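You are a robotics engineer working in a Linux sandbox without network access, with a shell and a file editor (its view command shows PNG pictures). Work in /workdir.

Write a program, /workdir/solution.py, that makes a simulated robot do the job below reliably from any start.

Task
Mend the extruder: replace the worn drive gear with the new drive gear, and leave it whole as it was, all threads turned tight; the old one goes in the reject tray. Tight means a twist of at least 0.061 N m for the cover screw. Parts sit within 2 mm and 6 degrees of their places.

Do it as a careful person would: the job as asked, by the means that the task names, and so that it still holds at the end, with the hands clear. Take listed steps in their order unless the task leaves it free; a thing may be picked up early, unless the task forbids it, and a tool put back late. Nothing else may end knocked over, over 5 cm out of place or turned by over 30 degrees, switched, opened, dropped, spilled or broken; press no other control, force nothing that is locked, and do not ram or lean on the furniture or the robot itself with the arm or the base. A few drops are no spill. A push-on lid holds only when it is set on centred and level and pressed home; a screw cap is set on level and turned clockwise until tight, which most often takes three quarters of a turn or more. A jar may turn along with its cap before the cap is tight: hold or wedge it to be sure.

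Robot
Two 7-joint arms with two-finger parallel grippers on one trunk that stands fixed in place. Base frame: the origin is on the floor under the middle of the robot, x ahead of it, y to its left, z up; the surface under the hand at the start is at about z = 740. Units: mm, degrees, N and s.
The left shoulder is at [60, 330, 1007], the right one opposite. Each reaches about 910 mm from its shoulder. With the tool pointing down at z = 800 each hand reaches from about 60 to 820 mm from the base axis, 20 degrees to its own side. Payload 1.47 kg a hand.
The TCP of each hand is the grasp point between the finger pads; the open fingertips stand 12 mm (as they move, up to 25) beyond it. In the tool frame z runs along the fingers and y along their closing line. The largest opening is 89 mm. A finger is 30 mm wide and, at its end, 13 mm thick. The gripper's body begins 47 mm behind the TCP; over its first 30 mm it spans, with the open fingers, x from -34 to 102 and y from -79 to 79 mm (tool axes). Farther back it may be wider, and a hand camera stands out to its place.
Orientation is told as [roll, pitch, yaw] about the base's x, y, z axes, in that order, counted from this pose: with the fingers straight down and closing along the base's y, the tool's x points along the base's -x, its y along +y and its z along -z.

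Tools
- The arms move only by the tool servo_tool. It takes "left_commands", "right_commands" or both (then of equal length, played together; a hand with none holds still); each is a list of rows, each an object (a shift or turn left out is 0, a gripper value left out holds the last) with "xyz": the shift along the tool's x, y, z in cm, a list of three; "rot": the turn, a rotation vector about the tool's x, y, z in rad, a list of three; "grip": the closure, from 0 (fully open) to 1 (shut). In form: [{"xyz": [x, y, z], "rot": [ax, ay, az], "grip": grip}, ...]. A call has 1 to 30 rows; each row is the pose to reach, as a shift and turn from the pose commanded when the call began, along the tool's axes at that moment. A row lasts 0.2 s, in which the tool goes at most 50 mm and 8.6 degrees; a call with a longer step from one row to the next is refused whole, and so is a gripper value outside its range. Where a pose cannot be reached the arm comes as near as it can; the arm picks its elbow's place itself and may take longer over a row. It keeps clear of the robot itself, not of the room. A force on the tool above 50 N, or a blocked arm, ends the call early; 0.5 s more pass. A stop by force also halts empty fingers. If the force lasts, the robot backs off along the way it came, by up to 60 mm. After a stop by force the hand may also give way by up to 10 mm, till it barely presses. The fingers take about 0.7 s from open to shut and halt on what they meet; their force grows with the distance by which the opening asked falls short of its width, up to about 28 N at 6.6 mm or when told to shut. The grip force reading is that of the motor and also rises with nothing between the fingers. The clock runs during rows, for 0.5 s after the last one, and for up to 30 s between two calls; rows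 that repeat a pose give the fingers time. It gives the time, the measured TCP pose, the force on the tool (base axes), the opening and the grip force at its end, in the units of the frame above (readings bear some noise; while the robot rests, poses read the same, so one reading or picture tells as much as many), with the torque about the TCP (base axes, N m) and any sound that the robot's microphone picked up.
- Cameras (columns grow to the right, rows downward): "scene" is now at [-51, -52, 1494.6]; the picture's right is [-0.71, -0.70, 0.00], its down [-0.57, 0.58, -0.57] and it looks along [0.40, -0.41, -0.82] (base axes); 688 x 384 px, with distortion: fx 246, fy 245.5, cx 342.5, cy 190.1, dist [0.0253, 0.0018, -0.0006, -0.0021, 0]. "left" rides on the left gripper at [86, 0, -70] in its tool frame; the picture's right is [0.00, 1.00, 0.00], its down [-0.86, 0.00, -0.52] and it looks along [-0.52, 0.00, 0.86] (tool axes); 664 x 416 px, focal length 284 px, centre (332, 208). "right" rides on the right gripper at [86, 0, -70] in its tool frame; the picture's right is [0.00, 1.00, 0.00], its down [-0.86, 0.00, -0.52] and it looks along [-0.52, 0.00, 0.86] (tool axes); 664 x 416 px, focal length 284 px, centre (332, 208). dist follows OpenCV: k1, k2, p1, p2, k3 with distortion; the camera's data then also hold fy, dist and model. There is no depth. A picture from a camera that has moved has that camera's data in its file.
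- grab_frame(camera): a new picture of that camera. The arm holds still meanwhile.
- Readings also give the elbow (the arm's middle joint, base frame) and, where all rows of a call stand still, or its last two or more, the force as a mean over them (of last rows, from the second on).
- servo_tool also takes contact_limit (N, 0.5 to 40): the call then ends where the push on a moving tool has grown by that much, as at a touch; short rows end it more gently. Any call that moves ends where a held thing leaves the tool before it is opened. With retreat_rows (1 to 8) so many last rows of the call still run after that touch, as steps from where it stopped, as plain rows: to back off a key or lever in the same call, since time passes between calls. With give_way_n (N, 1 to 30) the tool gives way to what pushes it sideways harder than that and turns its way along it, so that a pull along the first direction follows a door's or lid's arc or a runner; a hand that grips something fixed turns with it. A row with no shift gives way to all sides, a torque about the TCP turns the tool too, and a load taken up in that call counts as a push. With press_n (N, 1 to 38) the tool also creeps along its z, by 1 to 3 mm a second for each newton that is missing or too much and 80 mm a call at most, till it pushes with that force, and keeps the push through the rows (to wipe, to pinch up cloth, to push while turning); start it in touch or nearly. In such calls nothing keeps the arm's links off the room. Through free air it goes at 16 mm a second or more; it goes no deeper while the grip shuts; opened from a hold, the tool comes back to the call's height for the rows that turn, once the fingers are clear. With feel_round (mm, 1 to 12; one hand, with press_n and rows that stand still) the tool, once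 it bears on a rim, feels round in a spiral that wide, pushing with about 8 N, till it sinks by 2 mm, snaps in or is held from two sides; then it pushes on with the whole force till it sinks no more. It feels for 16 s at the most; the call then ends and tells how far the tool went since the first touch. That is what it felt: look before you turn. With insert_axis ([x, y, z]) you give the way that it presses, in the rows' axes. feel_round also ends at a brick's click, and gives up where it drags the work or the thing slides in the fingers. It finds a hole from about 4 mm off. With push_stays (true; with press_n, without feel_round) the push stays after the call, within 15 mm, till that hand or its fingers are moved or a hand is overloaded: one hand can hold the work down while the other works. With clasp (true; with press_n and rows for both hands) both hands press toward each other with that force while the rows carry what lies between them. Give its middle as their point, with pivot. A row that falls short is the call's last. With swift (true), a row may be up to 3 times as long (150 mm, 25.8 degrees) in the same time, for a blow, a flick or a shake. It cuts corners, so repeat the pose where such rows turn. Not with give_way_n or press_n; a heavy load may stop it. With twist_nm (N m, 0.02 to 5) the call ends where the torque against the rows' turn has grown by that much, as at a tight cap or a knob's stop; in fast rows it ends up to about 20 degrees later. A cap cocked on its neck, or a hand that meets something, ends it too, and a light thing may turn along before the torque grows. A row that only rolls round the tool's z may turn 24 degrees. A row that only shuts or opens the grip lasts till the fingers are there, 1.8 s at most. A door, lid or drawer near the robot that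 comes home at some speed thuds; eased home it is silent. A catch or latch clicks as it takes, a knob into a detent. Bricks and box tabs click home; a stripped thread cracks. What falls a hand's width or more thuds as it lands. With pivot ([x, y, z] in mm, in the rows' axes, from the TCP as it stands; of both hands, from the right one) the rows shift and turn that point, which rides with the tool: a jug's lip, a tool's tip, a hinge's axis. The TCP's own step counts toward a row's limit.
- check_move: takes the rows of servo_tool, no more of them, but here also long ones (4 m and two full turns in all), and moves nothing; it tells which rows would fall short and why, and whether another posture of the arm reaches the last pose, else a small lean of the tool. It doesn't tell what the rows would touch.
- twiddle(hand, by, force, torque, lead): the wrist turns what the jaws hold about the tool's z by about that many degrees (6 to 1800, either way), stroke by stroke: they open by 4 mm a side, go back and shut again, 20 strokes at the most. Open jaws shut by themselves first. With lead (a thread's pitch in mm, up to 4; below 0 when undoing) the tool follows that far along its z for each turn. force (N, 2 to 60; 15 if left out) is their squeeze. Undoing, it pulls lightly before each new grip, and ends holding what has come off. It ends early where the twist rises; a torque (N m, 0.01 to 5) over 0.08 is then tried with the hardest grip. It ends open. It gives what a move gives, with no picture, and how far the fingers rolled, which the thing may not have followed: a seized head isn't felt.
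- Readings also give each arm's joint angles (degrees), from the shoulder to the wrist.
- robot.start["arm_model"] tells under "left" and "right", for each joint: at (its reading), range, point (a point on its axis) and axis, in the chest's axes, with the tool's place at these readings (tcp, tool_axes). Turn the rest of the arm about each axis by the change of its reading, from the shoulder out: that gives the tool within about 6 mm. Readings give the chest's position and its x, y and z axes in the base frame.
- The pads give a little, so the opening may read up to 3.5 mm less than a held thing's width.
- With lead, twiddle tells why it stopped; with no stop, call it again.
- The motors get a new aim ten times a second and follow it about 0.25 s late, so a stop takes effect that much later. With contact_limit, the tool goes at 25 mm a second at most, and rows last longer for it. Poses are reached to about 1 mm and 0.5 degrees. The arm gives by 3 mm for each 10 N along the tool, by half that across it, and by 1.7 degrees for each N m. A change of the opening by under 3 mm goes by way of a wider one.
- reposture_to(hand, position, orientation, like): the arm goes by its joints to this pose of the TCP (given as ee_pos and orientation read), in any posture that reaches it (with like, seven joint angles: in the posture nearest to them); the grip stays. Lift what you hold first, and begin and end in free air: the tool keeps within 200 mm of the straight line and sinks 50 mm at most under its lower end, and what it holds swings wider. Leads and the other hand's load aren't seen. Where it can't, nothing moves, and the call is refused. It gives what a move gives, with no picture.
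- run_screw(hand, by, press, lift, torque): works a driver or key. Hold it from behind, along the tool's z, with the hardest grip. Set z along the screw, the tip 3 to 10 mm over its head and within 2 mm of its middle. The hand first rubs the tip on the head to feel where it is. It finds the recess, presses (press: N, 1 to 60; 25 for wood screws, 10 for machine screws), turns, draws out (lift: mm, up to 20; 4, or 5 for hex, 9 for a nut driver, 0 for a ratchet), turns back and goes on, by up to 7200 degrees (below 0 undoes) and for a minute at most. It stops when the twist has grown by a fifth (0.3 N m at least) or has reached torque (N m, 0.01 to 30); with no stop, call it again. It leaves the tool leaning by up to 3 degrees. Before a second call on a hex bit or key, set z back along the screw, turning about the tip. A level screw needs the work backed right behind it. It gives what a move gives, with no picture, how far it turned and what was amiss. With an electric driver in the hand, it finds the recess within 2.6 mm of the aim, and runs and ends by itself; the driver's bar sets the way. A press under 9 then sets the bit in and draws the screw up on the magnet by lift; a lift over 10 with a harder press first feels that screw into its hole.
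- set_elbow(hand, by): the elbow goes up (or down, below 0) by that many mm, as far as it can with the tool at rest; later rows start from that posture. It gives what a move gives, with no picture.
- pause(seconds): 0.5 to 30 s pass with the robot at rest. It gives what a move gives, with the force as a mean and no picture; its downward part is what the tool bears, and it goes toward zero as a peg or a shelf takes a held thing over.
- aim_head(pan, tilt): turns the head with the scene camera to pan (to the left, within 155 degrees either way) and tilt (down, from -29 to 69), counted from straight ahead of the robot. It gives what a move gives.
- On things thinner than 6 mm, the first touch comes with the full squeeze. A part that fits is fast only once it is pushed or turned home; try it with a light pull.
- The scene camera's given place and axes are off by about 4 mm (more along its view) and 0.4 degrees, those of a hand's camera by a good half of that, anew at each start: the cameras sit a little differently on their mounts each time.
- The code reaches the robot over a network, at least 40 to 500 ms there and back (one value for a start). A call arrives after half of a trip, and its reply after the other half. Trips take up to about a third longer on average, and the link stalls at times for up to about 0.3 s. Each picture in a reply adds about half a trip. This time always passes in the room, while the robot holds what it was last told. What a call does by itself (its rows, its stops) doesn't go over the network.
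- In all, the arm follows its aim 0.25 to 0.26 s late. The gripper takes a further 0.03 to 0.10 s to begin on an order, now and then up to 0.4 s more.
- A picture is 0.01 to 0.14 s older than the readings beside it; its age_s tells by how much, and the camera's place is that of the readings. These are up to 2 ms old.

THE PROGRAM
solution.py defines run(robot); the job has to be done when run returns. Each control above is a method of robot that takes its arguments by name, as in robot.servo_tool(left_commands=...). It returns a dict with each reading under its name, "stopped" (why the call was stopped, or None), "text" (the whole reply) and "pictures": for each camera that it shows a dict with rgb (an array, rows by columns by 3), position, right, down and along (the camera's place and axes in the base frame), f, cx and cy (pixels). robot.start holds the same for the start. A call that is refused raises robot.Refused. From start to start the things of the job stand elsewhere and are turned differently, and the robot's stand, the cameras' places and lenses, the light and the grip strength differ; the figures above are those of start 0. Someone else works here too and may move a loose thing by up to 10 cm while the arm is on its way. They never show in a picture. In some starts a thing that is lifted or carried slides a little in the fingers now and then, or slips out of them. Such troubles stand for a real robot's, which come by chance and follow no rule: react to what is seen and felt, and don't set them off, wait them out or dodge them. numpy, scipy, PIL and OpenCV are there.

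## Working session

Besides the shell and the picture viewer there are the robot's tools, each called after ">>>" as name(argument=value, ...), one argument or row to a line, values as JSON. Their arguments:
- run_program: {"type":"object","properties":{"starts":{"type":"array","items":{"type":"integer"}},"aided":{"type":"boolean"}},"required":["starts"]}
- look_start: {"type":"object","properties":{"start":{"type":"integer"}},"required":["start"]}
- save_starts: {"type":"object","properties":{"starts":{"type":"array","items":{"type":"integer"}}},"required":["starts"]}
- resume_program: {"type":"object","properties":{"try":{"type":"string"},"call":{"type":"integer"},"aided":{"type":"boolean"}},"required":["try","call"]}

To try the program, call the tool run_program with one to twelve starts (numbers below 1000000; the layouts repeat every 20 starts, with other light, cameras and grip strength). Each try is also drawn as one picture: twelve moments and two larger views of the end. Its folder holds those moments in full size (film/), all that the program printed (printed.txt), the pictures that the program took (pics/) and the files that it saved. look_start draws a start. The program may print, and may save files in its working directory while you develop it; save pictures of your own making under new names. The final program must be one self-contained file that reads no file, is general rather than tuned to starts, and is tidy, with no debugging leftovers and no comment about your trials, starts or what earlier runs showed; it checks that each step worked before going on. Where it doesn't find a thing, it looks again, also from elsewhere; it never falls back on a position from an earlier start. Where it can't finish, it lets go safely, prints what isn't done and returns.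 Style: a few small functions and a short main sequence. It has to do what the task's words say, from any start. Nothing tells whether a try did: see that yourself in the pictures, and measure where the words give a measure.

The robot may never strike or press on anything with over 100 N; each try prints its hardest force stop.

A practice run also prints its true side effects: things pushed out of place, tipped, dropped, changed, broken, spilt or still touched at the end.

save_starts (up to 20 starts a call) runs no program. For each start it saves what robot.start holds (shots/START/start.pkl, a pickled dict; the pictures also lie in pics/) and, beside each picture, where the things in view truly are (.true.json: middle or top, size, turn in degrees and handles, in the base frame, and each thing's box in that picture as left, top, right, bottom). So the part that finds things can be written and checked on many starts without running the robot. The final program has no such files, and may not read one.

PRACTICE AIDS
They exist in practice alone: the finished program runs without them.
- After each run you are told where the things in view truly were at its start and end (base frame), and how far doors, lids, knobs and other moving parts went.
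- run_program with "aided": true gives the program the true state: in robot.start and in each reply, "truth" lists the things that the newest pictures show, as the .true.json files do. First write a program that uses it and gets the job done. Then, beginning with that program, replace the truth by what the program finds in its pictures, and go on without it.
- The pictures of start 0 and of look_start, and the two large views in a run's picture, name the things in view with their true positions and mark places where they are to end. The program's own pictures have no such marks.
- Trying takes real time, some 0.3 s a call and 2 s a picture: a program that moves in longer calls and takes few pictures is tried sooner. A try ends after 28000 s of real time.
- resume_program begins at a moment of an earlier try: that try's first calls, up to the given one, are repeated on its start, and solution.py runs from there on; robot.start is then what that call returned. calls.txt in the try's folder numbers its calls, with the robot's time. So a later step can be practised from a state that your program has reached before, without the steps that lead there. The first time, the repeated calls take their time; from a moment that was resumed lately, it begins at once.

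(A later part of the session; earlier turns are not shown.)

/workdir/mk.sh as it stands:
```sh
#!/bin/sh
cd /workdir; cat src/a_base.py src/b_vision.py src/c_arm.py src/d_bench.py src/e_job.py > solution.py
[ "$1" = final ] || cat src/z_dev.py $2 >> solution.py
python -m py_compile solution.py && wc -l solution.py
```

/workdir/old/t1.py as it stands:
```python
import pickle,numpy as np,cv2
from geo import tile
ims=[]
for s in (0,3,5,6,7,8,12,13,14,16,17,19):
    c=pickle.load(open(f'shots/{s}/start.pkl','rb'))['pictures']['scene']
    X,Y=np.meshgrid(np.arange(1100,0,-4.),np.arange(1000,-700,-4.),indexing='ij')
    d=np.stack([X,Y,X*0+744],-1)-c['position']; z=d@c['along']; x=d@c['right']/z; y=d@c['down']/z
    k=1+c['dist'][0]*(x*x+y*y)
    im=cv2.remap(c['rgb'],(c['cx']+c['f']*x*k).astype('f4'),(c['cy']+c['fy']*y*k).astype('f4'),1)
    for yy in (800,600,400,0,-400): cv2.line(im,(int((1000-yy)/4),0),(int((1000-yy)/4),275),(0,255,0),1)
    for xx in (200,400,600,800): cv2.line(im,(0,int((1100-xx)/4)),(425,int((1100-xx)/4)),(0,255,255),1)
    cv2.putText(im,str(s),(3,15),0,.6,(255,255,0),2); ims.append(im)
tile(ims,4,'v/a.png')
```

```bash
cd /workdir && cat src/e_job.py && cat src/z_dev.py && cat L
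```

```text
# ------------------------------------------------------------------ handling the parts

class Load:
    """A part to be carried: its grips, its width in them, the box that it takes up, and its seat on the extruder."""

    def __init__(self, name, model, grips, width, opening, box, seat):
        self.name, self.model, self.grips, self.width, self.opening = name, model, grips, width, opening
        self.box, self.seat = np.array(box, float), seat

    def points(self, grip):
        return np.vstack([hand_points(self.opening), carry(inv(grip), box_points([self.box], 10))])


def gear_grip(heading, lean):
    """A leaning grip whose fingertips dip their corners into the gap between the lever and the block."""
    sin, cos = np.sin(np.radians(lean)), np.cos(np.radians(lean))
    depth = 24.3 * sin * cos
    behind = (18.3 if heading > 0 else 13) - 3.5 - depth * sin / cos
    return frame(yaw=heading) @ hand(15 * cos - 25.2 * sin - behind, 0, 16 - depth + 25.2 * cos + 15 * sin, 0, lean)


def gear_load(name, model, grips, opening):
    return Load(name, model, grips, 16, opening, (-8, 8, -8, 8, 0, 15), frame(z=56))


GEAR_GRIPS = [gear_grip(90, 45), gear_grip(-90, 30), gear_grip(90, 38), gear_grip(-90, 22)]
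SIDE_GRIPS = [hand(-19, 0, 14.5, 0, 90)]
COVER_LOAD = Load("cover", COVER, [hand(0, 6, 25.5, 90), hand(0, 6, 25.5, -90)], 42, 56, (-21, 21, -26, 29, -7, 14), frame(z=72))
WORN_LOAD, NEW_LOAD = gear_load("worn gear", WORN_GEAR, GEAR_GRIPS, 27), gear_load("new gear", NEW_GEAR, GEAR_GRIPS, 27)
LYING_LOADS = {"worn gear": gear_load("worn gear", LYING_WORN_GEAR, SIDE_GRIPS, 34),
               "new gear": gear_load("new gear", LYING_NEW_GEAR, SIDE_GRIPS, 34)}
LYING, TEETERING = tipped(90, 8) @ frame(z=-7.5), tipped(30, 10.5) @ frame(z=-7.5)
TURNS = [frame(yaw=yaw) for yaw in (0, -40, 40, -80, 80, -130, 130, 180)]


def close_in(bench, name, offset, opening):
    """Bring the hand from over a thing to just above a pose on it. Returns False if the thing has moved."""
    arm = bench.arm
    if bench.track(name) > 15:
        return False
    arm.move(bench.over(bench.places[name] @ offset))
    arm.open(opening)
    place = bench.places[name]
    arm.move(raised(place @ offset, 24))
    if bench.track(name) > 4:
        return False
    if name == "extruder":
        bench.places[name] = place
    return True


def reach(bench, name, plans, route_of, opening):
    """Bring a hand to just above a thing, following it if it is moved. Each plan begins with a pose on the thing."""
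    for _ in range(4):
        plan = bench.begin(plans, route_of)
        if close_in(bench, name, plan[0], opening):
            return plan
    raise Snag(f"the {name} does not keep still")


def standoff(arm, pose):
    """A pose beside the given one, from which the camera sees past the load."""
    return min((frame(*(frame(yaw=bearing(pose[:, 0]))[:2, :2] @ shift)) @ pose for shift in ([-55, 0], [0, 62], [0, -62])),
               key=lambda beside: abs(norm(carry(beside, [0, 0, -247])[:2] - arm.shoulder[:2]) - 420))


def stances(bench, load):
    """The thing by which a load is to be found, and the places on it that the load can be taken to have."""
    if load.name in bench.mounted:
        return "extruder", [load.seat]
    if load.model.turn:
        return load.name, [frame()]
    if load.grips is SIDE_GRIPS:
        return load.name, [frame(), inv(LYING) @ frame(yaw=180) @ LYING]
    bench.places[load.name] = frame(*bench.places[load.name][:3, 3], bearing(bench.places["extruder"][:, 0]))
    return load.name, TURNS


def fetch(bench, load, target, berths):
    """Pick up a load in a grip that suits one of its berths on the target (on the board, if None). Returns that berth."""
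    def route_of(arm, plan):
        offset, grip, berth = plan
        start, points = bench.places[source] @ offset, load.points(grip)
        goal = bench.places.get(target, np.eye(4)) @ berth @ grip
        if min(bench.clearance(raised(start, z), hand_points(load.opening), [load.name, source]) for z in (0, 20)) < 2:
            return None
        if min(bench.clearance(raised(goal, z), points, [load.name, target]) for z in (0, 20)) < 5:
            return None
        stops = [start, standoff(arm, goal), goal] if target else [start, goal]
        ways = [bench.haul(a, b, points, ignore=[load.name]) for a, b in zip(stops, stops[1:])]
        return all(ways) and [bench.over(start), start] + sum(ways, []) + [goal]

    source, seats = stances(bench, load)
    plans = [(seat @ grip, grip, berth) for seat in seats for berth in berths for grip in load.grips]
    offset, grip, berth = reach(bench, source, plans, route_of, load.opening)
    pick_up(bench, load, bench.places[source] @ offset, grip)
    return berth


def pick_up(bench, load, pose, grip):
    arm = bench.arm
    arm.settle(raised(pose, 21))
    if arm.feel(pose, force=4, step=3) > 1.5:
        raise Snag(f"the fingers have met something over the {load.name}")
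    arm.shut()
    bench.load, bench.grip = load, grip @ frame(*carry(inv(pose), arm.pose[:3, 3]) * [1, 0, 1])
    bench.record(load.name)
    check_hold(bench)
    arm.move(raised(arm.aim, 22), step=5)
    if arm.force[2] < -3:
        arm.feel(pose)
        release(bench, mounted=True)
        raise Snag(f"the {load.name} does not come off")


def check_hold(bench):
    if not bench.holding:
        raise Snag(f"the {bench.load.name} is not between the fingers")


def tote(bench, place, floor=0):
    """Carry the load to over a place, as low as the things on the way allow."""
    arm = bench.arm
    way = bench.haul(arm.aim, place @ bench.grip, bench.load.points(bench.grip), floor)
    if not way:
        raise Snag(f"there is no clear way for the {bench.load.name}")
    for pose in way:
        check_hold(bench)
        if not np.allclose(pose, arm.aim, atol=0.02) and apart(pose, arm.aim) > 2 or pose is way[-1]:
            arm.move(pose, step=25)
    check_hold(bench)


def look_past(bench):
    """Measure how the load sits in the fingers. Returns the picture, with the load left out."""
    view, held = bench.look(), bench.arm.pose @ inv(bench.grip)
    fits = [fit([view], bench.load.model, [held @ frame(0, y, 0)], (0.5, 2, 1, 2, 0.3, 0.3)) for y in (0, -2, 2, -4, 4)]
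    place, _, _ = max(fits, key=lambda result: result[2])
    bench.grip = inv(place) @ bench.arm.pose
    view.blank(place, [bench.load.box])
    return view


def lower(bench, place):
    """Lower the load onto a place. Returns how far above it the load has met something."""
    pose = place @ bench.grip
    bench.arm.move(raised(pose, 20), step=20)
    return bench.arm.feel(raised(pose, -6), force=3, step=2.5) - 6


def release(bench, place=None, mounted=False):
    """Let go of the load where it now stands, and lift the hand off it."""
    arm, load = bench.arm, bench.load
    check_hold(bench)
    arm.open(load.opening)
    bench.load = None
    bench.record(load.name, {"cover": COVER, "worn gear": WORN_GEAR, "new gear": NEW_GEAR}[load.name], place, mounted)
    arm.move(raised(arm.aim, 30), step=10)
    withdraw(bench)


def withdraw(bench):
    """Lift the empty hand off the work and open it wide."""
    bench.arm.rise(bench.level + OVER)
    bench.arm.open(89)


def bare_spots(bench, near, yaw):
    """Some places on the board that the newest pictures show to be bare and smooth, the handiest first."""
    spots = [frame(*point, yaw) for point in carry(bench.board, board_grid(25, 60))]
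    spots.sort(key=lambda spot: apart(spot, near) + 0.5 * norm(spot[:2, 3] - [420, 0]))
    found = []
    for spot in spots:
        points = carry(spot, BARE.spots)
        view = next((view for view in reversed(bench.views) if view.sample(view.free, points).all()), None)
        if view and np.mean(view.sample(view.colours, points) == TAN) > 0.998 and view.sample(view.rough, points).max() < 0.06:
            if bench.clearance(spot, BARE.edges) > 20 and all(apart(spot, other) > 50 for other in found + bench.bumps):
                found.append(spot)
    return found[:6]


def park(bench, berth):
    """Put the load down on the board, and see that it stands there."""
    name, spot = bench.load.name, frame(*berth[:2, 3], bench.level, bearing(berth[:, 1]) - 90)
    tote(bench, berth)
    if lower(bench, berth) > 2 and bench.load is COVER_LOAD:
        bench.bumps.append(spot)
        raise Snag(f"the {name} has met something on the board")
    release(bench, spot)
    bench.track(name)


def line_up(bench):
    """Hold the load just above its seat on the extruder. Returns the hand's pose for the seat."""
    arm, seat = bench.arm, bench.load.seat
    for _ in range(4):
        tote(bench, standoff(arm, bench.places["extruder"] @ seat @ bench.grip) @ inv(bench.grip), floor=100)
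        if bench.track("extruder", look_past(bench)) > 15:
            continue
        tote(bench, bench.places["extruder"] @ seat, floor=100)
        arm.move(raised(bench.places["extruder"] @ seat @ bench.grip, 22), step=15)
        if bench.track("extruder", look_past(bench)) < 4:
            pose = bench.places["extruder"] @ seat @ bench.grip
            arm.settle(raised(pose, 17))
            return pose
    raise Snag("the extruder does not keep still")


def seat_load(bench):
    """Lower the load over its pins, feeling for them if it lands on top. Returns how far it is from home."""
    arm, pose = bench.arm, line_up(bench)
    arm.feel(raised(pose, -1), force=3, step=1.5)
    check_hold(bench)
    arm.press(7)
    if arm.pose[2, 3] - pose[2, 3] > 2.5:
        arm.press(10, feel_round=3)
    return arm.pose[2, 3] - pose[2, 3]


# ------------------------------------------------------------------ parts that have got away

SUPPORTS = [("extruder", (23, 20), 56), ("extruder", (60, 50), 12), ("tray", (45, 35), 4),
            ("board", BOARD_HALF, 0), ("board", BOARD_HALF + 90, -8)]


def gear_guesses(bench, view, load):
    """Rough places, standing or lying, that a gear might have at the specks in a picture."""
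    for pixel in view.specks():
        for name, half, height in SUPPORTS:
            point, _ = view.cast(pixel, bench.level + height + 11)
            if np.all(np.abs(carry(inv(bench.places.get(name, bench.board)), point)[:2]) < half):
                foot = frame(*point[:2], bench.level + height)
                yield load.model, foot
                yield from ((LYING_LOADS[load.name].model, foot @ frame(yaw=yaw) @ LYING) for yaw in range(0, 180, 20))
                break


def cover_guesses(bench, view):
    """Rough places that the cover might have, on the board or askew on the extruder."""
    place, score = hunt([view], COVER, bench.board)
    for turn in (frame(), frame(0, 3, 0, 180)) if score > 0.4 else ():
        yield STRAY_COVER, place @ turn
    for x, y, yaw in itertools.product((-15, 0, 15), (-15, 0, 15), range(-40, 41, 8)):
        yield STRAY_COVER, bench.places["extruder"] @ frame(x, y, 75, yaw)


def examine(bench, load, views, near, within):
    guesses = cover_guesses(bench, views[-1]) if load is COVER_LOAD else gear_guesses(bench, views[-1], load)
    return recognise(views, [(model, place) for model, place in guesses if norm((place - near)[:2, 3]) < within])


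def peer(bench, place, side):
    """A picture of a place, from the given side of the arm."""
    def route_of(arm, plan):
        return [bench.over(frame(*place[:3, 3], arm.azimuth(place)) @ plan)]

    bench.begin([hand(-back, 0, 0, side * share, lean) for lean in (15, 30) for back in (0, 50) for share in (1, 0.6)], route_of)
    return bench.look()


def seek(bench, load):
    """Look for a load, first where it was lost and then from the lookouts. Returns the model that fits it, and its place."""
    def glances():
        if load.name in bench.places:
            yield peer(bench, near, 0)
        for picture in bench.lookouts():
            bench.views.append(View(*picture, bench.board))
            yield bench.views[-1]

    near = bench.places.get(load.name, bench.board)
    for view in glances():
        model, place, mark = examine(bench, load, [view], near, 900)
        if mark > 0.3:
            model, place, mark = examine(bench, load, [peer(bench, place, side) for side in (-70, 70)], place, 45)
            if mark > 0.45:
                return model, place
    raise Snag(f"the {load.name} is not to be seen")


def in_tray(bench, name):
    return name in bench.places and np.all(np.abs(carry(inv(bench.places["tray"]), bench.places[name][:3, 3])) < (45, 35, 15))


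def retrieve(bench, load):
    """Find a load that is lost, and stand it up if it lies on its side."""
    if load.name not in bench.lost:
        return
    model, place = seek(bench, load)
    lying = place[2, 2] < 0.5
    if not lying and apart(place, bench.places["extruder"] @ load.seat) < (2 if load is COVER_LOAD else 5):
        bench.record(load.name, mounted=True)
    else:
        bench.record(load.name, model, place)
    if lying and not (load is WORN_LOAD and in_tray(bench, load.name)):
        spots = bare_spots(bench, place, bearing(place[:, 2]))
        bench.lost.add(load.name)
        park(bench, fetch(bench, LYING_LOADS[load.name], None, [spot @ turn @ TEETERING for spot in spots for turn in TURNS]))


def let_go(bench):
    """Put down what the hand still holds, and lift the hand clear."""
    arm, load = bench.arm, bench.load
    if bench.holding:
        held = arm.aim @ inv(bench.grip)
        berths = [spot @ (TEETERING if load.grips is SIDE_GRIPS else frame())
                  for spot in bare_spots(bench, held, bearing(held[:, 1]) - 90)]
        partner = bench.other(arm).bones(bench.other(arm).joints)
        ways = [(bench.ease(arm, arm.joints, [bench.over(berth @ bench.grip), berth @ bench.grip], partner), -k)
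                for k, berth in enumerate(berths)]
        if not ways:
            raise Snag(f"there is no room to put down the {load.name}")
        park(bench, berths[-max(ways)[1]])
    elif load:
        bench.load = None
        bench.record(load.name, load.model, at_height(frame(*arm.pose[:3, 3]), bench.level), lost=True)
    if arm.opening > 3:
        arm.open(min(89, arm.opening + 8))
    withdraw(bench)


# ------------------------------------------------------------------ the steps

def straddle_screw(bench):
    """Set the open fingertips on the cover, either side of the screw's head. Returns the hand's pose there."""
    def route_of(arm, plan):
        pose = bench.places["extruder"] @ plan[0]
        if abs(wrap(bearing(pose[:, 0]) - arm.azimuth(pose))) < 50:
            return [bench.over(pose), pose] + [pose @ frame(yaw=roll) for roll in (150, 0, -150)]

    plans = [(hand(0, 21, 81 + tip_reach(18), heading),) for heading in (90, 0, 180, -90)]
    offset, = reach(bench, "extruder", plans, route_of, 18)
    pose = bench.places["extruder"] @ offset
    bench.arm.settle(raised(pose, 13))
    if abs(bench.arm.feel(raised(pose, -3.5), force=2.5, step=1.5) - 3.5) > 2.2:
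        raise Snag("the fingertips have not found the cover")
    return at_height(pose, bench.arm.pose[2, 3])


def screw_standing(arm, on_cover):
    """How far the screw's head stands off the cover, as felt with the shut fingertips."""
    home = raised(on_cover, 5 + tip_reach(0) - tip_reach(18))
    arm.move(at_height(arm.aim, home[2, 3] + 11), step=10)
    arm.shut()
    standing = arm.feel(at_height(arm.aim, home[2, 3] - 2.5), force=2.5, step=1) - 2.5
    arm.move(raised(arm.aim, 4), step=10)
    arm.open(18)
    if standing < -1.5:
        raise Snag("the screw is not in the cover")
    return standing


def turn_screw(arm, **options):
    """Turn the screw with the fingers until that ends by itself. Returns why it has."""
    for _ in range(6):
        stopped = arm.twiddle(**options)
        if stopped:
            return stopped
    return "it turns without end"


def undo_screw(bench):
    on_cover, arm = straddle_screw(bench), bench.arm
    arm.move(raised(on_cover, 0.5 + (max(0, screw_standing(arm, on_cover)) if bench.retrying else 0)), step=5)
    stopped = turn_screw(arm, by=-1800, lead=-0.8)
    if "come off" not in stopped:
        raise Snag(f"the screw has not come loose: {stopped}")
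    arm.feel(raised(arm.aim, -8), force=2, step=1)
    arm.open(18)
    withdraw(bench)


def lift_cover(bench):
    retrieve(bench, COVER_LOAD)
    if "cover" in bench.mounted or bench.places["cover"][2, 3] > bench.level + 8:
        extruder = bench.places["extruder"]
        park(bench, fetch(bench, COVER_LOAD, None, bare_spots(bench, extruder, bearing(extruder[:, 0]))))


def scrap_worn_gear(bench):
    retrieve(bench, WORN_LOAD)
    if in_tray(bench, "worn gear"):
        return
    square = frame(z=4, yaw=bearing((inv(bench.places["tray"]) @ bench.places["extruder"])[:, 0]))
    berth = fetch(bench, WORN_LOAD, "tray", [square @ turn for turn in TURNS])
    for _ in range(4):
        place = bench.places["tray"] @ berth
        tote(bench, place)
        moved = bench.track("tray", look_past(bench))
        berth = frame(z=4, yaw=bearing((inv(bench.places["tray"]) @ place)[:, 0]))
        if moved < 10:
            break
    lower(bench, bench.places["tray"] @ berth)
    release(bench, bench.places["tray"] @ berth)
    bench.track("worn gear")
    if not in_tray(bench, "worn gear"):
        raise Snag("the worn gear is not in the tray")


def mount_new_gear(bench):
    retrieve(bench, NEW_LOAD)
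    if "new gear" not in bench.mounted:
        fetch(bench, NEW_LOAD, "extruder", [NEW_LOAD.seat])
        bench.arm.sounds = ""
        short = seat_load(bench)
        if short > 9:
            raise Snag("the new gear has not found the shaft")
        release(bench, mounted=True)
        if short < 2.5 and bench.arm.sounds.endswith("snap"):
            return
    press_gear_home(bench)


def press_gear_home(bench):
    """Push the gear down with a corner of the shut fingertips, then feel how high it stands."""
    def route_of(arm, plan):
        pose = bench.places["extruder"] @ plan[0]
        return [bench.over(pose), pose]

    corner = frame(15, 0, -tip_reach(0))
    plans = [(hand(0, 0, 71.4, heading, 30) @ corner,) for heading in (90, 0, 180, -90)]
    offset, = reach(bench, "extruder", plans, route_of, 0)
    arm, pose = bench.arm, bench.places["extruder"] @ offset
    arm.feel(raised(pose, -3), force=3, step=2)
    arm.press(12)
    arm.move(raised(pose, 5))
    if abs(arm.feel(raised(pose, -3), force=2.5, step=1) - 3) > 1.3:
        bench.record("new gear", NEW_GEAR, bench.places["extruder"], lost=True)
        raise Snag("the new gear is not home")
    withdraw(bench)


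def refit_cover(bench):
    retrieve(bench, COVER_LOAD)
    if "cover" not in bench.mounted:
        fetch(bench, COVER_LOAD, "extruder", [COVER_LOAD.seat])
        if seat_load(bench) > 2.5:
            raise Snag("the cover has not found its pins")
        release(bench, mounted=True)


def tighten_screw(bench):
    on_cover, arm = straddle_screw(bench), bench.arm
    standing = screw_standing(arm, on_cover)
    arm.move(raised(on_cover, 0.4 + max(0, standing)), step=5)
    stopped = turn_screw(arm, by=1800, lead=0.8, torque=0.1)
    if "rose to the torque" not in stopped:
        raise Snag(f"the screw has not come tight: {stopped}")
    if screw_standing(arm, on_cover) > 1:
        raise Snag("the screw has come tight before it is down")
    withdraw(bench)


STEPS = [(Bench.survey, "finding the parts"), (undo_screw, "undoing the screw"), (lift_cover, "taking off the cover"),
         (scrap_worn_gear, "putting the worn gear in the tray"), (mount_new_gear, "fitting the new gear"),
         (refit_cover, "putting the cover back"), (tighten_screw, "tightening the screw")]


def attempt(bench, step, tries=6):
    """Try a step until it has worked, letting go and looking again after each snag. Returns the last snag, or None."""
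    trouble = None
    for _ in range(tries):
        bench.retrying = trouble is not None
        try:
            if trouble:
                let_go(bench)
                if step is not Bench.survey and bench.lost & {"extruder", "tray"}:
                    bench.survey()
            step(bench)
            return None
        except Snag as snag:
            trouble = snag
    return trouble


def run(robot):
    bench = Bench(robot)
    for number, (step, _) in enumerate(STEPS):
        trouble = attempt(bench, step)
        if trouble:
            print(f"Not done ({trouble}):", "; ".join(words for _, words in STEPS[number:]))
            break
    attempt(bench, let_go, tries=3)


# ---- development logging
import pickle, time, traceback, sys
np.set_printoptions(suppress=True, linewidth=250, precision=1)
_LOG = open("log.txt", "w", buffering=1)
_S = dict(truth={}, t=0, n=0, bench=None, t0=time.time())
def _d(P): return np.r_[P[:3, 3], bearing(P[:, 0])]
def _f(v):
    if isinstance(v, np.ndarray) and v.shape == (4, 4):
        if v[2, 2] < 0: return str(np.r_[v[:3, 3], bearing(v[:, 1]) + 90, np.degrees(np.arctan2(v[2, 0], -v[2, 2]))])
        return str(np.r_[_d(v), np.degrees(v[2, 1]), np.degrees(-v[2, 0])])
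    if isinstance(v, (float, np.floating)): return f"{v:.2f}"
    if isinstance(v, (tuple, list)): return "(" + " ".join(map(_f, v)) + ")" if len(v) < 5 else "[..]"
    if isinstance(v, (str, int, bool, np.bool_, type(None))): return str(v)[:150]
    return getattr(v, "name", getattr(v, "side", ""))
def log(*a): print(f"{_S['t']:.0f}s #{_S['n']}", *[_f(v) if not isinstance(v, str) else v for v in a], file=_LOG)
_NAMES = {"extruder": "extruder", "tray": "reject tray", "new gear": "new drive gear", "cover": "extruder cover", "worn gear": "worn drive gear", "driver": "hex screwdriver"}
def _truth(name):
    t = _S["truth"].get(_NAMES.get(name, name))
    return f"T{t['centre']}{t['yaw']}/{t['tilt']}" if t else ""
class _Spy:
    def __init__(self, robot): self.r, self.start, self.Refused = robot, robot.start, robot.Refused; self.take(robot.start)
    def take(self, r):
        for t in r.get("truth") or []: _S["truth"][t["name"]] = t
        _S["t"] = r.get("t", _S["t"])
    def __getattr__(self, name):
        def call(**k):
            r = getattr(self.r, name)(**k); self.take(r); _S["n"] += 1
            side = k.get("hand") or ("left" if "left_commands" in k else "right")
            if name == "twiddle" or r.get("stopped") or r.get("heard") or "press_n" in k:
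                log("   >", name, str({a: b for a, b in k.items() if a in ("by", "press_n", "feel_round", "contact_limit")}), side, str(r[side + "_ee_pos"]), "F", str(r[side + "_contact_force"]), "w", r[side + "_width"],
                    "rolled", str(r.get("fingers rolled")), "heard", str(r.get("heard")), "el", str(round(r[side + "_elbow"][1])), (r["stopped"] or "").replace("the force on the tool changed by as much as was asked", "touch")[:110])
            return r
        return call
def _trace(owner, name, after=None):
    inner = getattr(owner, name) if owner else globals()[name]
    def outer(*a, **k):
        t = time.time(); r = inner(*a, **k)
        log(name, *[v for v in a if isinstance(v, (str, Load))], "->", r, *(after(r, *a) if after else ()), f"({time.time() - t:.1f})")
        return r
    outer.__name__ = name
    setattr(owner, name, outer) if owner else globals().__setitem__(name, outer)
_pic = Arm.picture
def _picture(arm):
    p = _pic(arm); b = _S["bench"]; f = sys._getframe(1); names = []
    while f and len(names) < 8:
        if f.f_code.co_name not in ("outer", "look", "run", "_run", "<module>", "<listcomp>"): names.append(f.f_code.co_name)
        f = f.f_back
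    q = dict(p); q["rgb"] = cv2.imencode(".png", p["rgb"])[1]
    pickle.dump(dict(pic=q, side=arm.side, pose=arm.pose, opening=arm.opening, mount=arm.mount, board=b.board, places=dict(b.places), mounted=set(b.mounted), grip=b.grip, load=b.load and b.load.name, truth=dict(_S["truth"]), stack=names), open(f"{_S['n']:03d}_{names[0]}.pkl", "wb"))
    return p
Arm.picture = _picture
_init = Bench.__init__
def _binit(self, robot): _init(self, robot); _S["bench"] = self
Bench.__init__ = _binit
_trace(Bench, "track", lambda r, b, name, *a: (b.places[name], _truth(name)))
_trace(Bench, "spot", lambda r, b, v, name, *a: (b.places.get(name), _truth(name)))
_trace(Bench, "calibrate", lambda r, b, arm: (arm.side, str(np.r_[arm.mount[:3, 3], rotation_of(arm.mount)].round(2).tolist()), b.places["extruder"], _truth("extruder")))
_trace(Arm, "swing", lambda r, arm, pose, q: (arm.side, pose, str(q.round()), str(arm.joints.round())))
_trace(Arm, "feel", lambda r, arm, goal, *a: (goal, arm.pose))
_trace(None, "look_past", lambda r, b: (b.load.name, b.grip))
_trace(None, "pick_up", lambda r, b, *a: (b.grip, b.arm.force[2]))
_trace(None, "examine", lambda r, b, load, *a: (_truth(load.name),))
for _n in ("seat_load", "line_up", "screw_standing", "lower", "let_go"): _trace(None, _n)
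_sn = Snag.__init__
def _snag(self, *a): log("SNAG", *a); _sn(self, *a); _S["snags"] = _S.get("snags", 0) + 1
Snag.__init__ = _snag
_att = attempt
def attempt(bench, step, **k):
    log("=====", step.__name__)
    pickle.dump(dict(board=bench.board, places=bench.places, mounted=bench.mounted, lost=bench.lost, side=bench.arm.side, n=_S["n"], arms={s: (a.mount, a.calibrated, a.offsets) for s, a in bench.arms.items()}), open(f"state_{step.__name__}.st", "wb"))
    return _att(bench, step, **k)
_run = run
def run(robot):
    try: _run(_Spy(robot))
    except Exception: log(traceback.format_exc()); print("CRASH", traceback.format_exc()[-300:])
    if _S.get("snags"): print("snags", _S["snags"])
    log("END real", time.time() - _S["t0"])
#!/bin/sh
# L run from-pattern [n]
sed -n "/$2/,\$p" runs/$1/log.txt | sed 's/rolled None //; s/heard None //; s/stopped in row//; s/; the commanded.*//; s/servo_tool //; s/   */ /g; s/ ([0-9.]*)$//; s/\.0,/,/g; s/\.0\]/]/g; s/ -*0\. -*0\. \]/]/; s/contact_limit/cl/' | head -${3:-400} | cut -c1-${W:-200}
```

```bash
cd /workdir && ./mk.sh dev && cat t1.py && cat offplan.py && cat dv.py && sed -n 1,40p gba.py && ls runs | tail -30
```

```text
1374 solution.py
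exec(open('/workdir/dv.py').read())
for s in (0,1,3,6,7,8,9,12,13,14,16,19):
    D=[pickle.load(open(f,'rb')) for f in sorted(glob.glob(f'runs/021_start{s}/*survey.pkl'))]; T=D[-1]['all']
    t=time.time()
    B=frame(470,0,748); V=[View(d['pic'],np.eye(4),d['opening'],B,70) for d in D]
    B,sb=search(V,BOARD,B,270,30,12); B,sb=search(V,BOARD,B,30,7,4)
    V=[View(d['pic'],np.eye(4),d['opening'],B) for d in D]
    o=[f'{s} B',err(B,tf(T['extruder kit board'])@frame(yaw=90))[[0,1,3]].round(),round(sb,2)]
    for n,m in(('extruder',CLOSED),('new drive gear',GEAR),('reject tray',TRAY),('hex screwdriver',DRIVER)):
        P,sc=hunt(V,m,B); o+=[n[0],err(P,tf(T[n]),m.turn)[[0,1,3]].round(),round(sc,2)]
        if n=='extruder': o+=[likeness(V,OPENED,P)]
    print(*o,round(time.time()-t,1))
print([len(m.spots) for m in(CLOSED,OPENED,COVER,GEAR,TRAY,DRIVER,BOARD)],[len(m.edges) for m in(CLOSED,OPENED,COVER,GEAR,TRAY,DRIVER,BOARD)])
import pickle,glob,json,sys,time
exec(''.join(open(f'src/{n}.py').read() for n in('a_base','b_vision','c_arm','d_bench','e_job')))
np.set_printoptions(suppress=True,linewidth=220,precision=1)
class R: pass
def truth(s):
    T={}
    for f in glob.glob(f'shots/{s}/pics/*.true.json'):
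        for t in json.load(open(f))['things']: T[t['name']]=t
    return T
def tf(t,z=748): return frame(t['centre'][0],t['centre'][1],z,t['yaw'])
OUT=[]
def glide(self,goal,step,**k):
    L=list(self.rehearse(self.joints,[goal])); self.joints=L[-1][0]; e=min(l[1] for l in L)
    if e<0: OUT.append(f'!!{e:.1f}')
    self.pose=self.aim=goal
Arm.glide=glide
def swing(self,pose,joints):
    if self.pose[2,3]<HOVER-30: self.move(self.hover(self.aim))
    self.joints=joints; self.pose=self.aim=self.hover(pose); self.move(pose)
Arm.swing=swing
def op(self,o): self.opening=o if o else {27:16,56:42}.get(self.opening,0)
Arm.open=op
def feel(self,goal,force=3,step=2):
    up=3.5 if force==2.5 else 1 if step==1.5 else 0
    self.move(raised(goal,up)); return up
Arm.feel=feel; Arm.press=lambda *a,**k:None
Arm.twiddle=lambda self,by,**k:'come off rose to the torque'
class V:
    def blank(*a): pass
    colours=0
    def sample(s,a,p): return np.ones(len(p))
Bench.look=lambda self:V(); Bench.track=lambda self,*a:0
look_past=lambda b,l,g:(V(),g)
likeness=lambda *a:1
def fit(v,m,g,*a): return g[0],np.eye(4),1
_ease=Bench.ease; last=[0]
_easiest=Bench.easiest
def easiest(self,ch,resting=True):
    t=time.time(); r=_easiest(self,ch,resting); arm,plan,route,j=r; o=self.other(arm)
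    e=self.ease(arm,j,route,o.bones(next(o.postures(o.rest)) if resting else o.joints),-9)
    P=route[0]
    if resting: OUT.append(f"{arm.side[0]}{np.degrees(np.arctan2(P[2,0],-P[2,2])):.0f}{'' if e>.9 else f'({e:.1f})'}"+(f'[{time.time()-t:.0f}s]' if time.time()-t>5 else ''))
    elif P is not arm.rest and P[2,3]<1000: OUT.append(f"c{np.degrees(np.arctan2(P[2,0],-P[2,2])):.0f}@{wrap(bearing(P[:,1])+90-arm.azimuth(self.places['extruder'])):.0f}")
    return r
Bench.easiest=easiest
def trial(s,seed=None):
    r=R(); r.start=pickle.load(open(f'shots/{s}/start.pkl','rb')); T=truth(s); b=Bench(r); OUT.clear()
    Arm.picture=lambda self:None
    for k,_ in enumerate(b.lookouts()):
        if k==1: break
    b.board=tf(T['extruder kit board'])@frame(yaw=90); b.views=[V()]
    b.places={'extruder':tf(T['extruder']),'tray':tf(T['reject tray']),'new gear':tf(T['new drive gear']),'driver':tf(T['hex screwdriver'])}
    if seed is not None:
        rng=np.random.default_rng(seed); n=rng.choice(['extruder','tray','new gear']); r0={'extruder':78,'tray':57,'new gear':15,'driver':20}
        for _ in range(100):
            P=frame(*rng.uniform(-70,70,2))@b.places[n]@frame(yaw=rng.uniform(-20,20))
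            if np.all(np.abs(carry(inv(b.board),P[:3,3])[:2])<BOARD_HALF-r0[n]*.7) and all(apart(P,Q)>(r0[n]+r0[m])*.85 for m,Q in b.places.items() if m!=n): b.places[n]=P; break
        OUT.append(n+str(b.places[n][:2,3].round()))
    try:
        for st in STEPS[1:]: st(b); OUT.append('|')
    except Snag as e: OUT.append('SNAG '+st.__name__+' '+str(e))
    return f'{s} '+' '.join(OUT)
if __name__=='__main__':
    from multiprocessing import Pool
    jobs=[(int(a),None) for a in sys.argv[1:]] if sys.argv[1]!='r' else [(k%20,k) for k in range(int(sys.argv[2]),int(sys.argv[3]))]
    with Pool(2) as p:
        for o in p.starmap(trial,jobs,1): print(o)
import pickle,glob,time,sys
exec(open('src/a_base.py').read()+open('src/b_vision.py').read())
from geo import tile
np.set_printoptions(suppress=True,linewidth=200,precision=2)
PAL=np.array([[0,0,0],[200,180,120],[110,110,110],[255,0,0],[255,140,0],[255,255,0],[0,0,255],[255,255,255]],np.uint8)
def tf(t,z=748): return frame(t['centre'][0],t['centre'][1],z,t['yaw'])
def desc(P): return np.r_[P[:3,3],bearing(P[:,0])]
def err(P,Q,m=360):
    e=desc(P)-desc(Q); e[3]=(e[3]+m/2)%m-m/2 if m else 0; return e
def draw(v,model,P,size=400,half=70,spots=False):
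    c=carry(P,(model.edges.max(0)+model.edges.min(0))/2); u=v.project(c); d=carry(inv(v.camera),c)[2]; s=size/2/(half*284/d)
    im=cv2.warpAffine(v.image.astype(np.uint8),np.array([[s,0,size/2-s*u[0]],[0,s,size/2-s*u[1]]]),(size,size),flags=cv2.INTER_CUBIC)
    eye=carry(inv(P),v.camera[:3,3])
    if spots:
        ok=model.visible(model.spots,eye); pts=carry(P,model.spots[ok]); seen=v.sample(v.colours,pts)
        for p,a,b in zip((v.project(pts)-u)*s+size/2,seen,model.colours[ok]):
            if a: cv2.circle(im,tuple(np.round(p).astype(int)),2,(0,255,0) if a==b else (255,0,255),-1)
        return im
    pts,pix,ac=v.find_edges(model,P,1.5)
    for p in (v.project(carry(P,pts))-u)*s+size/2: cv2.circle(im,tuple(np.round(p).astype(int)),1,(0,255,0),-1)
    return im
exec(open('dv.py').read())
from scipy.optimize import least_squares
import re
def load(fn,mount=None):
    d=pickle.load(open(fn,'rb')); p=dict(d['pic']); p['rgb']=cv2.imdecode(p['rgb'],1)
    d['view']=View(p,d['mount'] if mount is None else mount,d['opening'],d['board']); return d
def calsets(pat):
    out=[]
    for r in sorted(glob.glob(pat)):
        fs=sorted(glob.glob(r+'/*_calibrate.pkl'))
        for k in range(0,len(fs)-3,4):
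            ds=[load(f,np.eye(4)) for f in fs[k:k+4]]
            opened=int(fs[k].split('/')[-1][:3])>50
            out.append((fs[k],opened,ds))
    return out
def labels(model):
    lab=[]
    for i,part in enumerate(model.parts):
        for z in part.rims:
            pts,nor=outline(part.box,part.round,1.5 if part.round else 2.5)
            for p,n in zip(pts,nor):
                lab.append(f"c{(part.box[0]+part.box[1])/2:.0f},{(part.box[2]+part.box[3])/2:.0f} r{(part.box[1]-part.box[0])/2:.1f} z{z}" if part.round else f"{'x' if n[0] else 'y'}{'+' if n.sum()>0 else '-'} {p[0] if n[0] else p[1]:.1f} z{z} {'R' if part.colour==RED else 'G'}{i}")
    return np.array(lab)
if __name__=='__main__':
    sets=calsets(sys.argv[1])
    import copy
    M={0:copy.deepcopy(CLOSED),1:copy.deepcopy(OPENED)}; L={k:labels(m) for k,m in M.items()}
    names=sorted(set(L[0])|set(L[1])); idx={k:np.array([names.index(a) for a in L[k]]) for k in L}
    E0={k:M[k].edges.copy() for k in M}
    state=[]
    for fn,op,ds in sets:
        views=[d['view'] for d in ds]; m=M[op]; T=tf(ds[0]['truth']['extruder']); gs=[]
        for v in views:
            P,_=pinpoint(v,m,T); gs.append(fit([v],m,[P],(3,3,3,0,0,3))[0])
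        P,mo,sup=fit(views,m,gs,(3,3,3,1,1,3),(3,3,3,.3,.3,.3))
        state.append([frame(P[0,3],P[1,3],748,bearing(P[:,0])),mo,P])
    g=np.zeros((len(names),4))
    def geom(g,op):
        G=g[idx[op]]; return E0[op]+M[op].normals*G[:,:1]+G[:,1:]*[[1,1,1]]
    isround=np.array([n[0]=='c' for n in names])
021_start6
021_start7
021_start8
021_start9
022_start2
023_start0
024_start2
025_start0
025_start1
025_start2
025_start3
025_start4
025_start5
025_start6
025_start7
025_start8
025_start9
026_start10
026_start11
026_start12
026_start13
026_start14
026_start15
026_start16
026_start17
026_start18
026_start19
026_start6
026_start9
027_start19
```

>>> run_program(
  starts=[16,18,13,14],
  aided=true,
)

```text
start 16: the program ran to its end; ended at 591 s after 171 calls; force stops 0; side effects: none; picture: runs/028_start16/film.png
truly, at the start (base frame, mm): extruder middle [548.0, -15.0, 786.0], turned -139.0 degrees; extruder cover middle [549.0, -16.0, 824.0], turned -139.0 degrees; new drive gear middle [409.0, 66.0, 755.0], turned -66.0 degrees; cover screw middle [562.0, -31.0, 823.0], turned -139.0 degrees; reject top [442.0, -199.0, 752.0], turned -83.0 degrees; hex screwdriver middle [430.0, -291.0, 809.0], turned -92.0 degrees; reject tray middle [442.0, -199.0, 759.0], turned -83.0 degrees; extruder kit board middle [497.0, -103.0, 770.0], turned -92.0 degrees
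truly, at the end (base frame, mm): extruder middle [548.0, -18.0, 786.0], turned -142.0 degrees; extruder cover middle [550.0, -19.0, 824.0], turned -142.0 degrees; new drive gear middle [548.0, -18.0, 812.0], turned -66.0 degrees; cover screw middle [561.0, -35.0, 823.0], turned -19.0 degrees; worn drive gear middle [443.0, -198.0, 759.0], turned -139.0 degrees; reject top [442.0, -199.0, 752.0], turned -83.0 degrees; extruder kit board middle [497.0, -103.0, 770.0], turned -92.0 degrees; reject tray middle [442.0, -199.0, 759.0], turned -83.0 degrees; hex screwdriver middle [430.0, -291.0, 809.0], turned -92.0 degrees; extruder leaflet middle [834.0, -144.0, 873.0], turned -85.0 degrees

start 18: the program ran to its end; ended at 608 s after 215 calls; force stops 0; side effects: none; picture: runs/028_start18/film.png
truly, at the start (base frame, mm): extruder middle [435.0, 62.0, 786.0], turned -84.0 degrees; extruder cover middle [437.0, 62.0, 824.0], turned -84.0 degrees; new drive gear middle [414.0, 166.0, 755.0], turned -91.0 degrees; cover screw middle [456.0, 64.0, 823.0], turned -84.0 degrees; reject top [539.0, -144.0, 752.0], turned -87.0 degrees; hex screwdriver middle [398.0, -141.0, 809.0], turned -87.0 degrees; reject tray middle [539.0, -144.0, 759.0], turned -87.0 degrees; extruder kit board middle [448.0, 52.0, 770.0], turned -87.0 degrees; extruder leaflet middle [758.0, 138.0, 873.0], turned -94.0 degrees
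truly, at the end (base frame, mm): extruder middle [436.0, 62.0, 786.0], turned -84.0 degrees; extruder cover middle [366.0, -241.0, 752.0], turned -84.0 degrees; new drive gear middle [413.0, 166.0, 755.0], turned -91.0 degrees; cover screw middle [386.0, -239.0, 758.0], turned -38.0 degrees; worn drive gear middle [538.0, -143.0, 759.0], turned -124.0 degrees; reject top [539.0, -144.0, 752.0], turned -87.0 degrees; reject tray middle [539.0, -144.0, 759.0], turned -87.0 degrees; hex screwdriver middle [398.0, -141.0, 809.0], turned -87.0 degrees; extruder kit board middle [448.0, 52.0, 770.0], turned -87.0 degrees; extruder leaflet middle [758.0, 138.0, 873.0], turned -94.0 degrees
Not done (no arm has a clear way there): putting the worn gear in the tray; fitting the new gear; putting the cover back; tightening the screw
snags 6

start 13: the program ran to its end; ended at 668 s after 240 calls; force stops 0; side effects: none; picture: runs/028_start13/film.png
truly, at the start (base frame, mm): extruder middle [519.0, 207.0, 786.0], turned -101.0 degrees; extruder cover middle [521.0, 207.0, 824.0], turned -101.0 degrees; new drive gear middle [382.0, 348.0, 755.0], turned -143.0 degrees; cover screw middle [540.0, 203.0, 823.0], turned -101.0 degrees; reject top [569.0, -68.0, 752.0], turned -92.0 degrees; hex screwdriver middle [429.0, -54.0, 809.0], turned -92.0 degrees; reject tray middle [569.0, -68.0, 759.0], turned -92.0 degrees; extruder leaflet middle [799.0, -23.0, 873.0], turned -93.0 degrees; extruder kit board middle [494.0, 134.0, 770.0], turned -92.0 degrees
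truly, at the end (base frame, mm): extruder middle [520.0, 207.0, 786.0], turned -101.0 degrees; extruder cover middle [451.0, 74.0, 752.0], turned -101.0 degrees; new drive gear middle [382.0, 348.0, 755.0], turned -143.0 degrees; worn drive gear middle [568.0, -69.0, 759.0], turned -7.0 degrees; reject top [569.0, -68.0, 752.0], turned -92.0 degrees; extruder kit board middle [494.0, 134.0, 770.0], turned -92.0 degrees; hex screwdriver middle [429.0, -54.0, 809.0], turned -92.0 degrees; reject tray middle [569.0, -68.0, 759.0], turned -92.0 degrees
Not done (the worn gear is not where it was): putting the worn gear in the tray; fitting the new gear; putting the cover back; tightening the screw
snags 6

start 14: the program ran to its end; ended at 515 s after 174 calls; force stops 0; side effects: none; picture: runs/028_start14/film.png
truly, at the start (base frame, mm): extruder middle [428.0, -61.0, 786.0], turned -78.0 degrees; extruder cover middle [430.0, -61.0, 824.0], turned -78.0 degrees; new drive gear middle [326.0, 115.0, 755.0], turned 67.0 degrees; cover screw middle [449.0, -57.0, 823.0], turned -78.0 degrees; reject top [269.0, -127.0, 752.0], turned 24.0 degrees; hex screwdriver middle [329.0, -299.0, 809.0], turned -89.0 degrees; extruder kit board middle [385.0, -108.0, 770.0], turned -89.0 degrees; reject tray middle [269.0, -127.0, 759.0], turned 24.0 degrees; extruder leaflet middle [733.0, -169.0, 873.0], turned -84.0 degrees
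truly, at the end (base frame, mm): extruder middle [429.0, -61.0, 786.0], turned -77.0 degrees; extruder cover middle [433.0, 128.0, 752.0], turned -78.0 degrees; new drive gear middle [326.0, 115.0, 755.0], turned 67.0 degrees; worn drive gear middle [270.0, -126.0, 759.0], turned -103.0 degrees; reject top [269.0, -127.0, 752.0], turned 24.0 degrees; reject tray middle [269.0, -127.0, 759.0], turned 24.0 degrees; hex screwdriver middle [329.0, -299.0, 809.0], turned -89.0 degrees; extruder kit board middle [385.0, -108.0, 770.0], turned -89.0 degrees
Not done (the worn gear is not where it was): putting the worn gear in the tray; fitting the new gear; putting the cover back; tightening the screw
snags 6
```

```bash
cd /workdir && for s in 18 13 14; do ./L 028_start$s "== scrap" 24 | cut -c1-170; echo; done; ./L 028_start16 "==" 400 | grep -n -E "SNAG|=====|extruder ->" | cut -c1-170
```

```text
281s #65 ===== scrap_worn_gear
288s #68 swing -> None right [425.8 61.1 908. 5.8 45. ] [ 49. -9. 8. 121. -47. 47. 78.] [ 43. 6. 11. 131. -75. 34. 110.]
288s #69 track extruder -> 0.39 [435.7 61.8 748. -84.2] T[436, 62, 786]-84.0/0
293s #73 track extruder -> 1.20 [435.3 62.3 748. -84.8] T[436, 62, 786]-84.0/0
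301s #78 feel -> 0.00 [425.9 60.9 836.3 5.8 45. ] [425.9 61. 836.3 5.5 45. ]
305s #80 > {} right [426.3, 60.6, 858] F [-0.3, 0.1, -1] w 15.70 heard pop el -245 
305s #80 pick_up worn gear -> None [-0. -9.8 32.4 90. 45. ] -1.00
317s #89 look_past -> worn gear [ 0.1 -9.6 32.1 90. 45.1]
317s #89 track tray -> 8.32 [ 537.8 -143. 748. -87.] T[539, -144, 759]-87.0/0
322s #91 > {'cl': 3} right [530, -137.8, 784] F [-0.1, -0.4, 1.1] w 15.70 el -236 11 (right hand): touch
322s #91 feel -> 5.92 [ 529.8 -137.7 778.1 -34.2 45.1] [ 529.4 -137.5 784. -34. 45. ]
322s #91 lower -> -0.08
328s #96 SNAG the worn gear is not where it was
328s #96 let_go -> None
336s #99 swing -> None right [ 491.2 -161.2 908. 21.4 15. ] [ 21. -15. 0. 118. 0. 62. 0.] [ 20. -6. 1. 139. -0. 32. 0.]
336s #100 examine worn gear -> ( [521.4 -97.5 760. 100. 0. 57.3] 0.60) T[538, -143, 759]-124.0/0
347s #103 swing -> None right [ 476.8 -120. 908. -43.3 30. ] [ 33. -8. 7. 111. -30. 75. 91.] [ 24. 2. 14. 129. -40. 52. 107.]
355s #107 swing -> None right [ 476.8 -120. 908. 68.7 15. ] [ 25. -11. -3. 113. 11. 68. -50.] [ 26. -3. -2. 134. 16. 39. -57.]
355s #108 examine worn gear -> ( [536.2 -96.3 756. 100. -0. 57.3] 0.54) T[538, -143, 759]-124.0/0
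355s #108 SNAG no arm has a clear way there
355s #108 let_go -> None
366s #111 swing -> None right [536.2 -96.3 908. 26.1 15. ] [ 26. -2. 0. 104. 0. 63. 0.] [ 22. 6. 4. 125. -0. 34. 0.]
366s #112 examine worn gear -> ( [664.6 -64.1 748. 80. -0. 57.3] 0.65) T[538, -143, 759]-124.0/0
378s #115 swing -> None right [618.8 -84.3 908. -18.3 15. ] [ 26. 4. 1. 96. -12. 70. 49.] [ 26. 22. 1. 101. -15. 47. 54.]

287s #70 ===== scrap_worn_gear
302s #73 swing -> None left [522.9 206.4 907.8 168.6 30. ] [ -32. 10. 51. 89. -3. 115. -171.] [ -18. 38. 44. 84. -18. 98. -162.]
302s #74 track extruder -> 0.90 [ 519.6 206.6 747.8 -101.1] T[520, 207, 786]-101.0/0
306s #78 track extruder -> 0.41 [ 519.3 206.6 747.8 -100.9] T[520, 207, 786]-101.0/0
311s #81 feel -> 0.00 [522.5 206. 838.6 168.9 30. ] [523.2 206.5 837.7 168.7 30. ]
314s #83 > {} left [522.6, 206.6, 860.5] F [-0.2, 0.7, -0.2] w 16.10 heard pop el 363 
314s #83 pick_up worn gear -> None [ -0. 3.6 34. -90. 30. ] -0.20
326s #92 look_past -> worn gear [ 0.1 2.8 33.4 -90. 29.2]
326s #92 track tray -> 6.10 [568.1 -67.9 747.8 88.4] T[569, -68, 759]-92.0/0
330s #94 > {'cl': 3} left [569.7, -66, 785.6] F [0.8, -0.5, 0.9] w 15.40 el 284 10 (left hand): touch
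330s #94 feel -> 6.23 [569.2 -65.3 779.1 248.6 29.2] [569.4 -66. 785.4 248.6 29.3]
330s #94 lower -> 0.23
336s #99 SNAG the worn gear is not where it was
336s #99 let_go -> None
343s #102 swing -> None left [528.7 -37. 907.8 -38.1 15. ] [38. 5. -0. 97. 0. 64. -0.] [ 37. 17. 1. 110. -1. 38. 1.]
343s #103 examine worn gear -> ( [273.8 8.9 747.8 80. 0. 57.3] 0.68) T[568, -69, 759]-7.0/0
357s #106 swing -> None left [246.1 50.5 907.8 233.6 30. ] [ 51. -33. -11. 132. 24. 78. -89.] [ 54. -25. -14. 154. 31. 52. -105.]
364s #110 swing -> None left [246.1 50.5 907.8 -14.4 15. ] [ 58. -37. 4. 133. -9. 73. 49.] [ 56. -30. 6. 158. -12. 42. 56.]
364s #111 examine worn gear -> ( [276.8 59. 747.8 40. -0. 57.3] 0.45) T[568, -69, 759]-7.0/0
371s #113 swing -> None left [ 380. 230. 1085. 0. 31.] [ 18. -53. 5. 150. -9. 54. 25.] [ 19. -52. 4. 150. -10. 54. 26.]
371s #114 examine worn gear -> ( [269. 227.3 747.8 100. 0. 57.3] 0.66) T[568, -69, 759]-7.0/0
382s #116 swing -> None left [269. 227.3 907.8 263.8 15. ] [ -22. -55. 17. 137. 28. 100. -105.] [ -17. -58. 28. 166. 40. 75. -111.]
392s #120 swing -> None left [269. 227.3 907.8 43.8 15. ] [ 54. -52. -6. 139. -20. 94. 92.] [ 51. -51. -11. 167. -26. 66. 99.]
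392s #121 examine worn gear -> ( [279.2 243.9 747.8 0. -0. 57.3] 0.49) T[568, -69, 759]-7.0/0

272s #64 ===== scrap_worn_gear
283s #67 swing -> None right [432.4 -60.3 908.6 192. 30. ] [ -15. 9. 50. 90. 5. 112. -155.] [ -4. 31. 43. 94. -7. 90. -150.]
283s #68 track extruder -> 1.01 [429.6 -60.6 748.6 -77.4] T[429, -61, 786]-77.0/0
287s #72 track extruder -> 0.52 [429.8 -60.5 748.6 -77.7] T[429, -61, 786]-77.0/0
292s #74 feel -> 0.00 [432.5 -59.9 839.4 192.6 30. ] [435. -59. 840.4 192.5 30. ]
295s #76 > {} right [433.8, -60.8, 862.3] F [0, -0.3, 0.3] w 16.10 heard pop el -303 
295s #76 pick_up worn gear -> None [ -0. 5.7 35.9 -90. 30. ] 0.30
307s #85 look_past -> worn gear [ -0.2 6.2 35.4 270. 31.2]
307s #85 track tray -> 6.39 [ 269.1 -126.8 748.6 23.4] T[269, -127, 759]24.0/0
312s #87 > {'cl': 3} right [275.5, -129.7, 788.3] F [-0.3, 0.4, -1.1] w 15.60 el -309 11 (right hand): touch
312s #87 feel -> 6.41 [ 274.6 -129.5 782. 152. 31.2] [ 275.9 -129.3 788.4 151.9 31.4]
312s #87 lower -> 0.41
318s #92 SNAG the worn gear is not where it was
318s #92 let_go -> None
325s #94 swing -> None right [ 330. -480. 1085. -30. 0.] [-29. -33. -0. 127. 0. 85. 1.] [-30. -33. 0. 127. 0. 85. 1.]
330s #96 swing -> None left [429.6 -60.6 908.6 -46.6 0. ] [47. 4. 0. 92. 0. 83. 0.] [ 36. 17. 12. 106. -4. 58. 3.]
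330s #97 track extruder -> 2.34 [427.6 -61.6 748.6 -77.5] T[429, -61, 786]-77.0/0
338s #100 swing -> None left [427.6 -61.6 908.6 223.2 40. ] [ 36. 4. -6. 99. 38. 90. -111.] [ 36. 23. -4. 102. 42. 74. -125.]
338s #101 track extruder -> 3.49 [428.3 -58.6 748.6 -77.1] T[429, -61, 786]-77.0/0
348s #104 swing -> None left [428.3 -58.6 908.6 43.4 40. ] [ 57. 4. 6. 99. -38. 90. 111.] [ 56. 23. 6. 101. -43. 74. 125.]
348s #105 track extruder -> 5.30 [430.2 -63.2 748.6 -77.4] T[429, -61, 786]-77.0/0
355s #108 swing -> None left [430.2 -63.2 908.6 108.3 0. ] [ 47. 4. 0. 92. 0. 83. 155.] [ 46. 17. 1. 106. -1. 57. 156.]
355s #109 track extruder -> 2.41 [431.5 -61.8 748.6 -76.9] T[429, -61, 786]-77.0/0
355s #109 calibrate -> None left [-2.26, -1.6, -0.52, -0.04, 0.06, 0.26] [429.4 -61.2 747.2 -77.4] T[429, -61, 786]-77.0/0

1:0s #0 ===== survey
5:10s #5 spot extruder -> True [ 547.8 -13.2 748. -144.3] T[548, -15, 786]-139.0/0
9:10s #5 ===== undo_screw
12:17s #9 track extruder -> 7.94 [ 547.1 -15.6 748. -139.2] T[548, -15, 786]-139.0/0
14:25s #13 track extruder -> 2.26 [ 546.6 -13.6 748. -138.9] T[548, -15, 786]-139.0/0
16:35s #17 track extruder -> 4.46 [ 548.9 -17.2 748. -138.7] T[548, -15, 786]-139.0/0
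18:41s #21 track extruder -> 2.28 [ 548.9 -15.2 748. -138.5] T[548, -15, 786]-139.0/0
21:50s #25 track extruder -> 0.43 [ 547.6 -15. 747.2 -139.] T[548, -15, 786]-139.0/0
22:54s #29 track extruder -> 0.31 [ 547.8 -15.2 747.2 -139.] T[548, -15, 786]-139.0/0
30:241s #39 ===== lift_cover
32:247s #43 track extruder -> 1.34 [ 547.9 -16.1 747.2 -139.2] T[548, -16, 786]-140.0/0
33:252s #47 track extruder -> 0.54 [ 548.3 -16.1 747.2 -139.4] T[548, -16, 786]-140.0/0
40:275s #62 ===== scrap_worn_gear
42:284s #66 track extruder -> 4.42 [ 548.3 -18.8 747.2 -140.8] T[548, -18, 786]-141.0/0
43:289s #70 track extruder -> 0.47 [ 548. -18.4 747.2 -140.9] T[548, -18, 786]-141.0/0
53:315s #88 ===== mount_new_gear
60:340s #103 track extruder -> 1.49 [ 548.3 -17.5 747.2 -141.1] T[548, -18, 786]-141.0/0
62:344s #106 track extruder -> 1.22 [ 547.6 -18.2 747.2 -140.8] T[548, -18, 786]-141.0/0
69:362s #117 ===== refit_cover
76:387s #132 track extruder -> 0.39 [ 547.5 -17.8 747.2 -140.8] T[548, -18, 786]-141.0/0
78:391s #135 track extruder -> 0.47 [ 547.8 -18.1 747.2 -140.8] T[548, -18, 786]-141.0/0
84:406s #144 ===== tighten_screw
86:413s #148 track extruder -> 0.68 [ 547.5 -17.7 747.2 -141.] T[548, -18, 786]-141.0/0
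87:417s #152 track extruder -> 0.71 [ 547.9 -18.1 747.2 -141.2] T[548, -18, 786]-141.0/0
99:590s #171 ===== let_go
```

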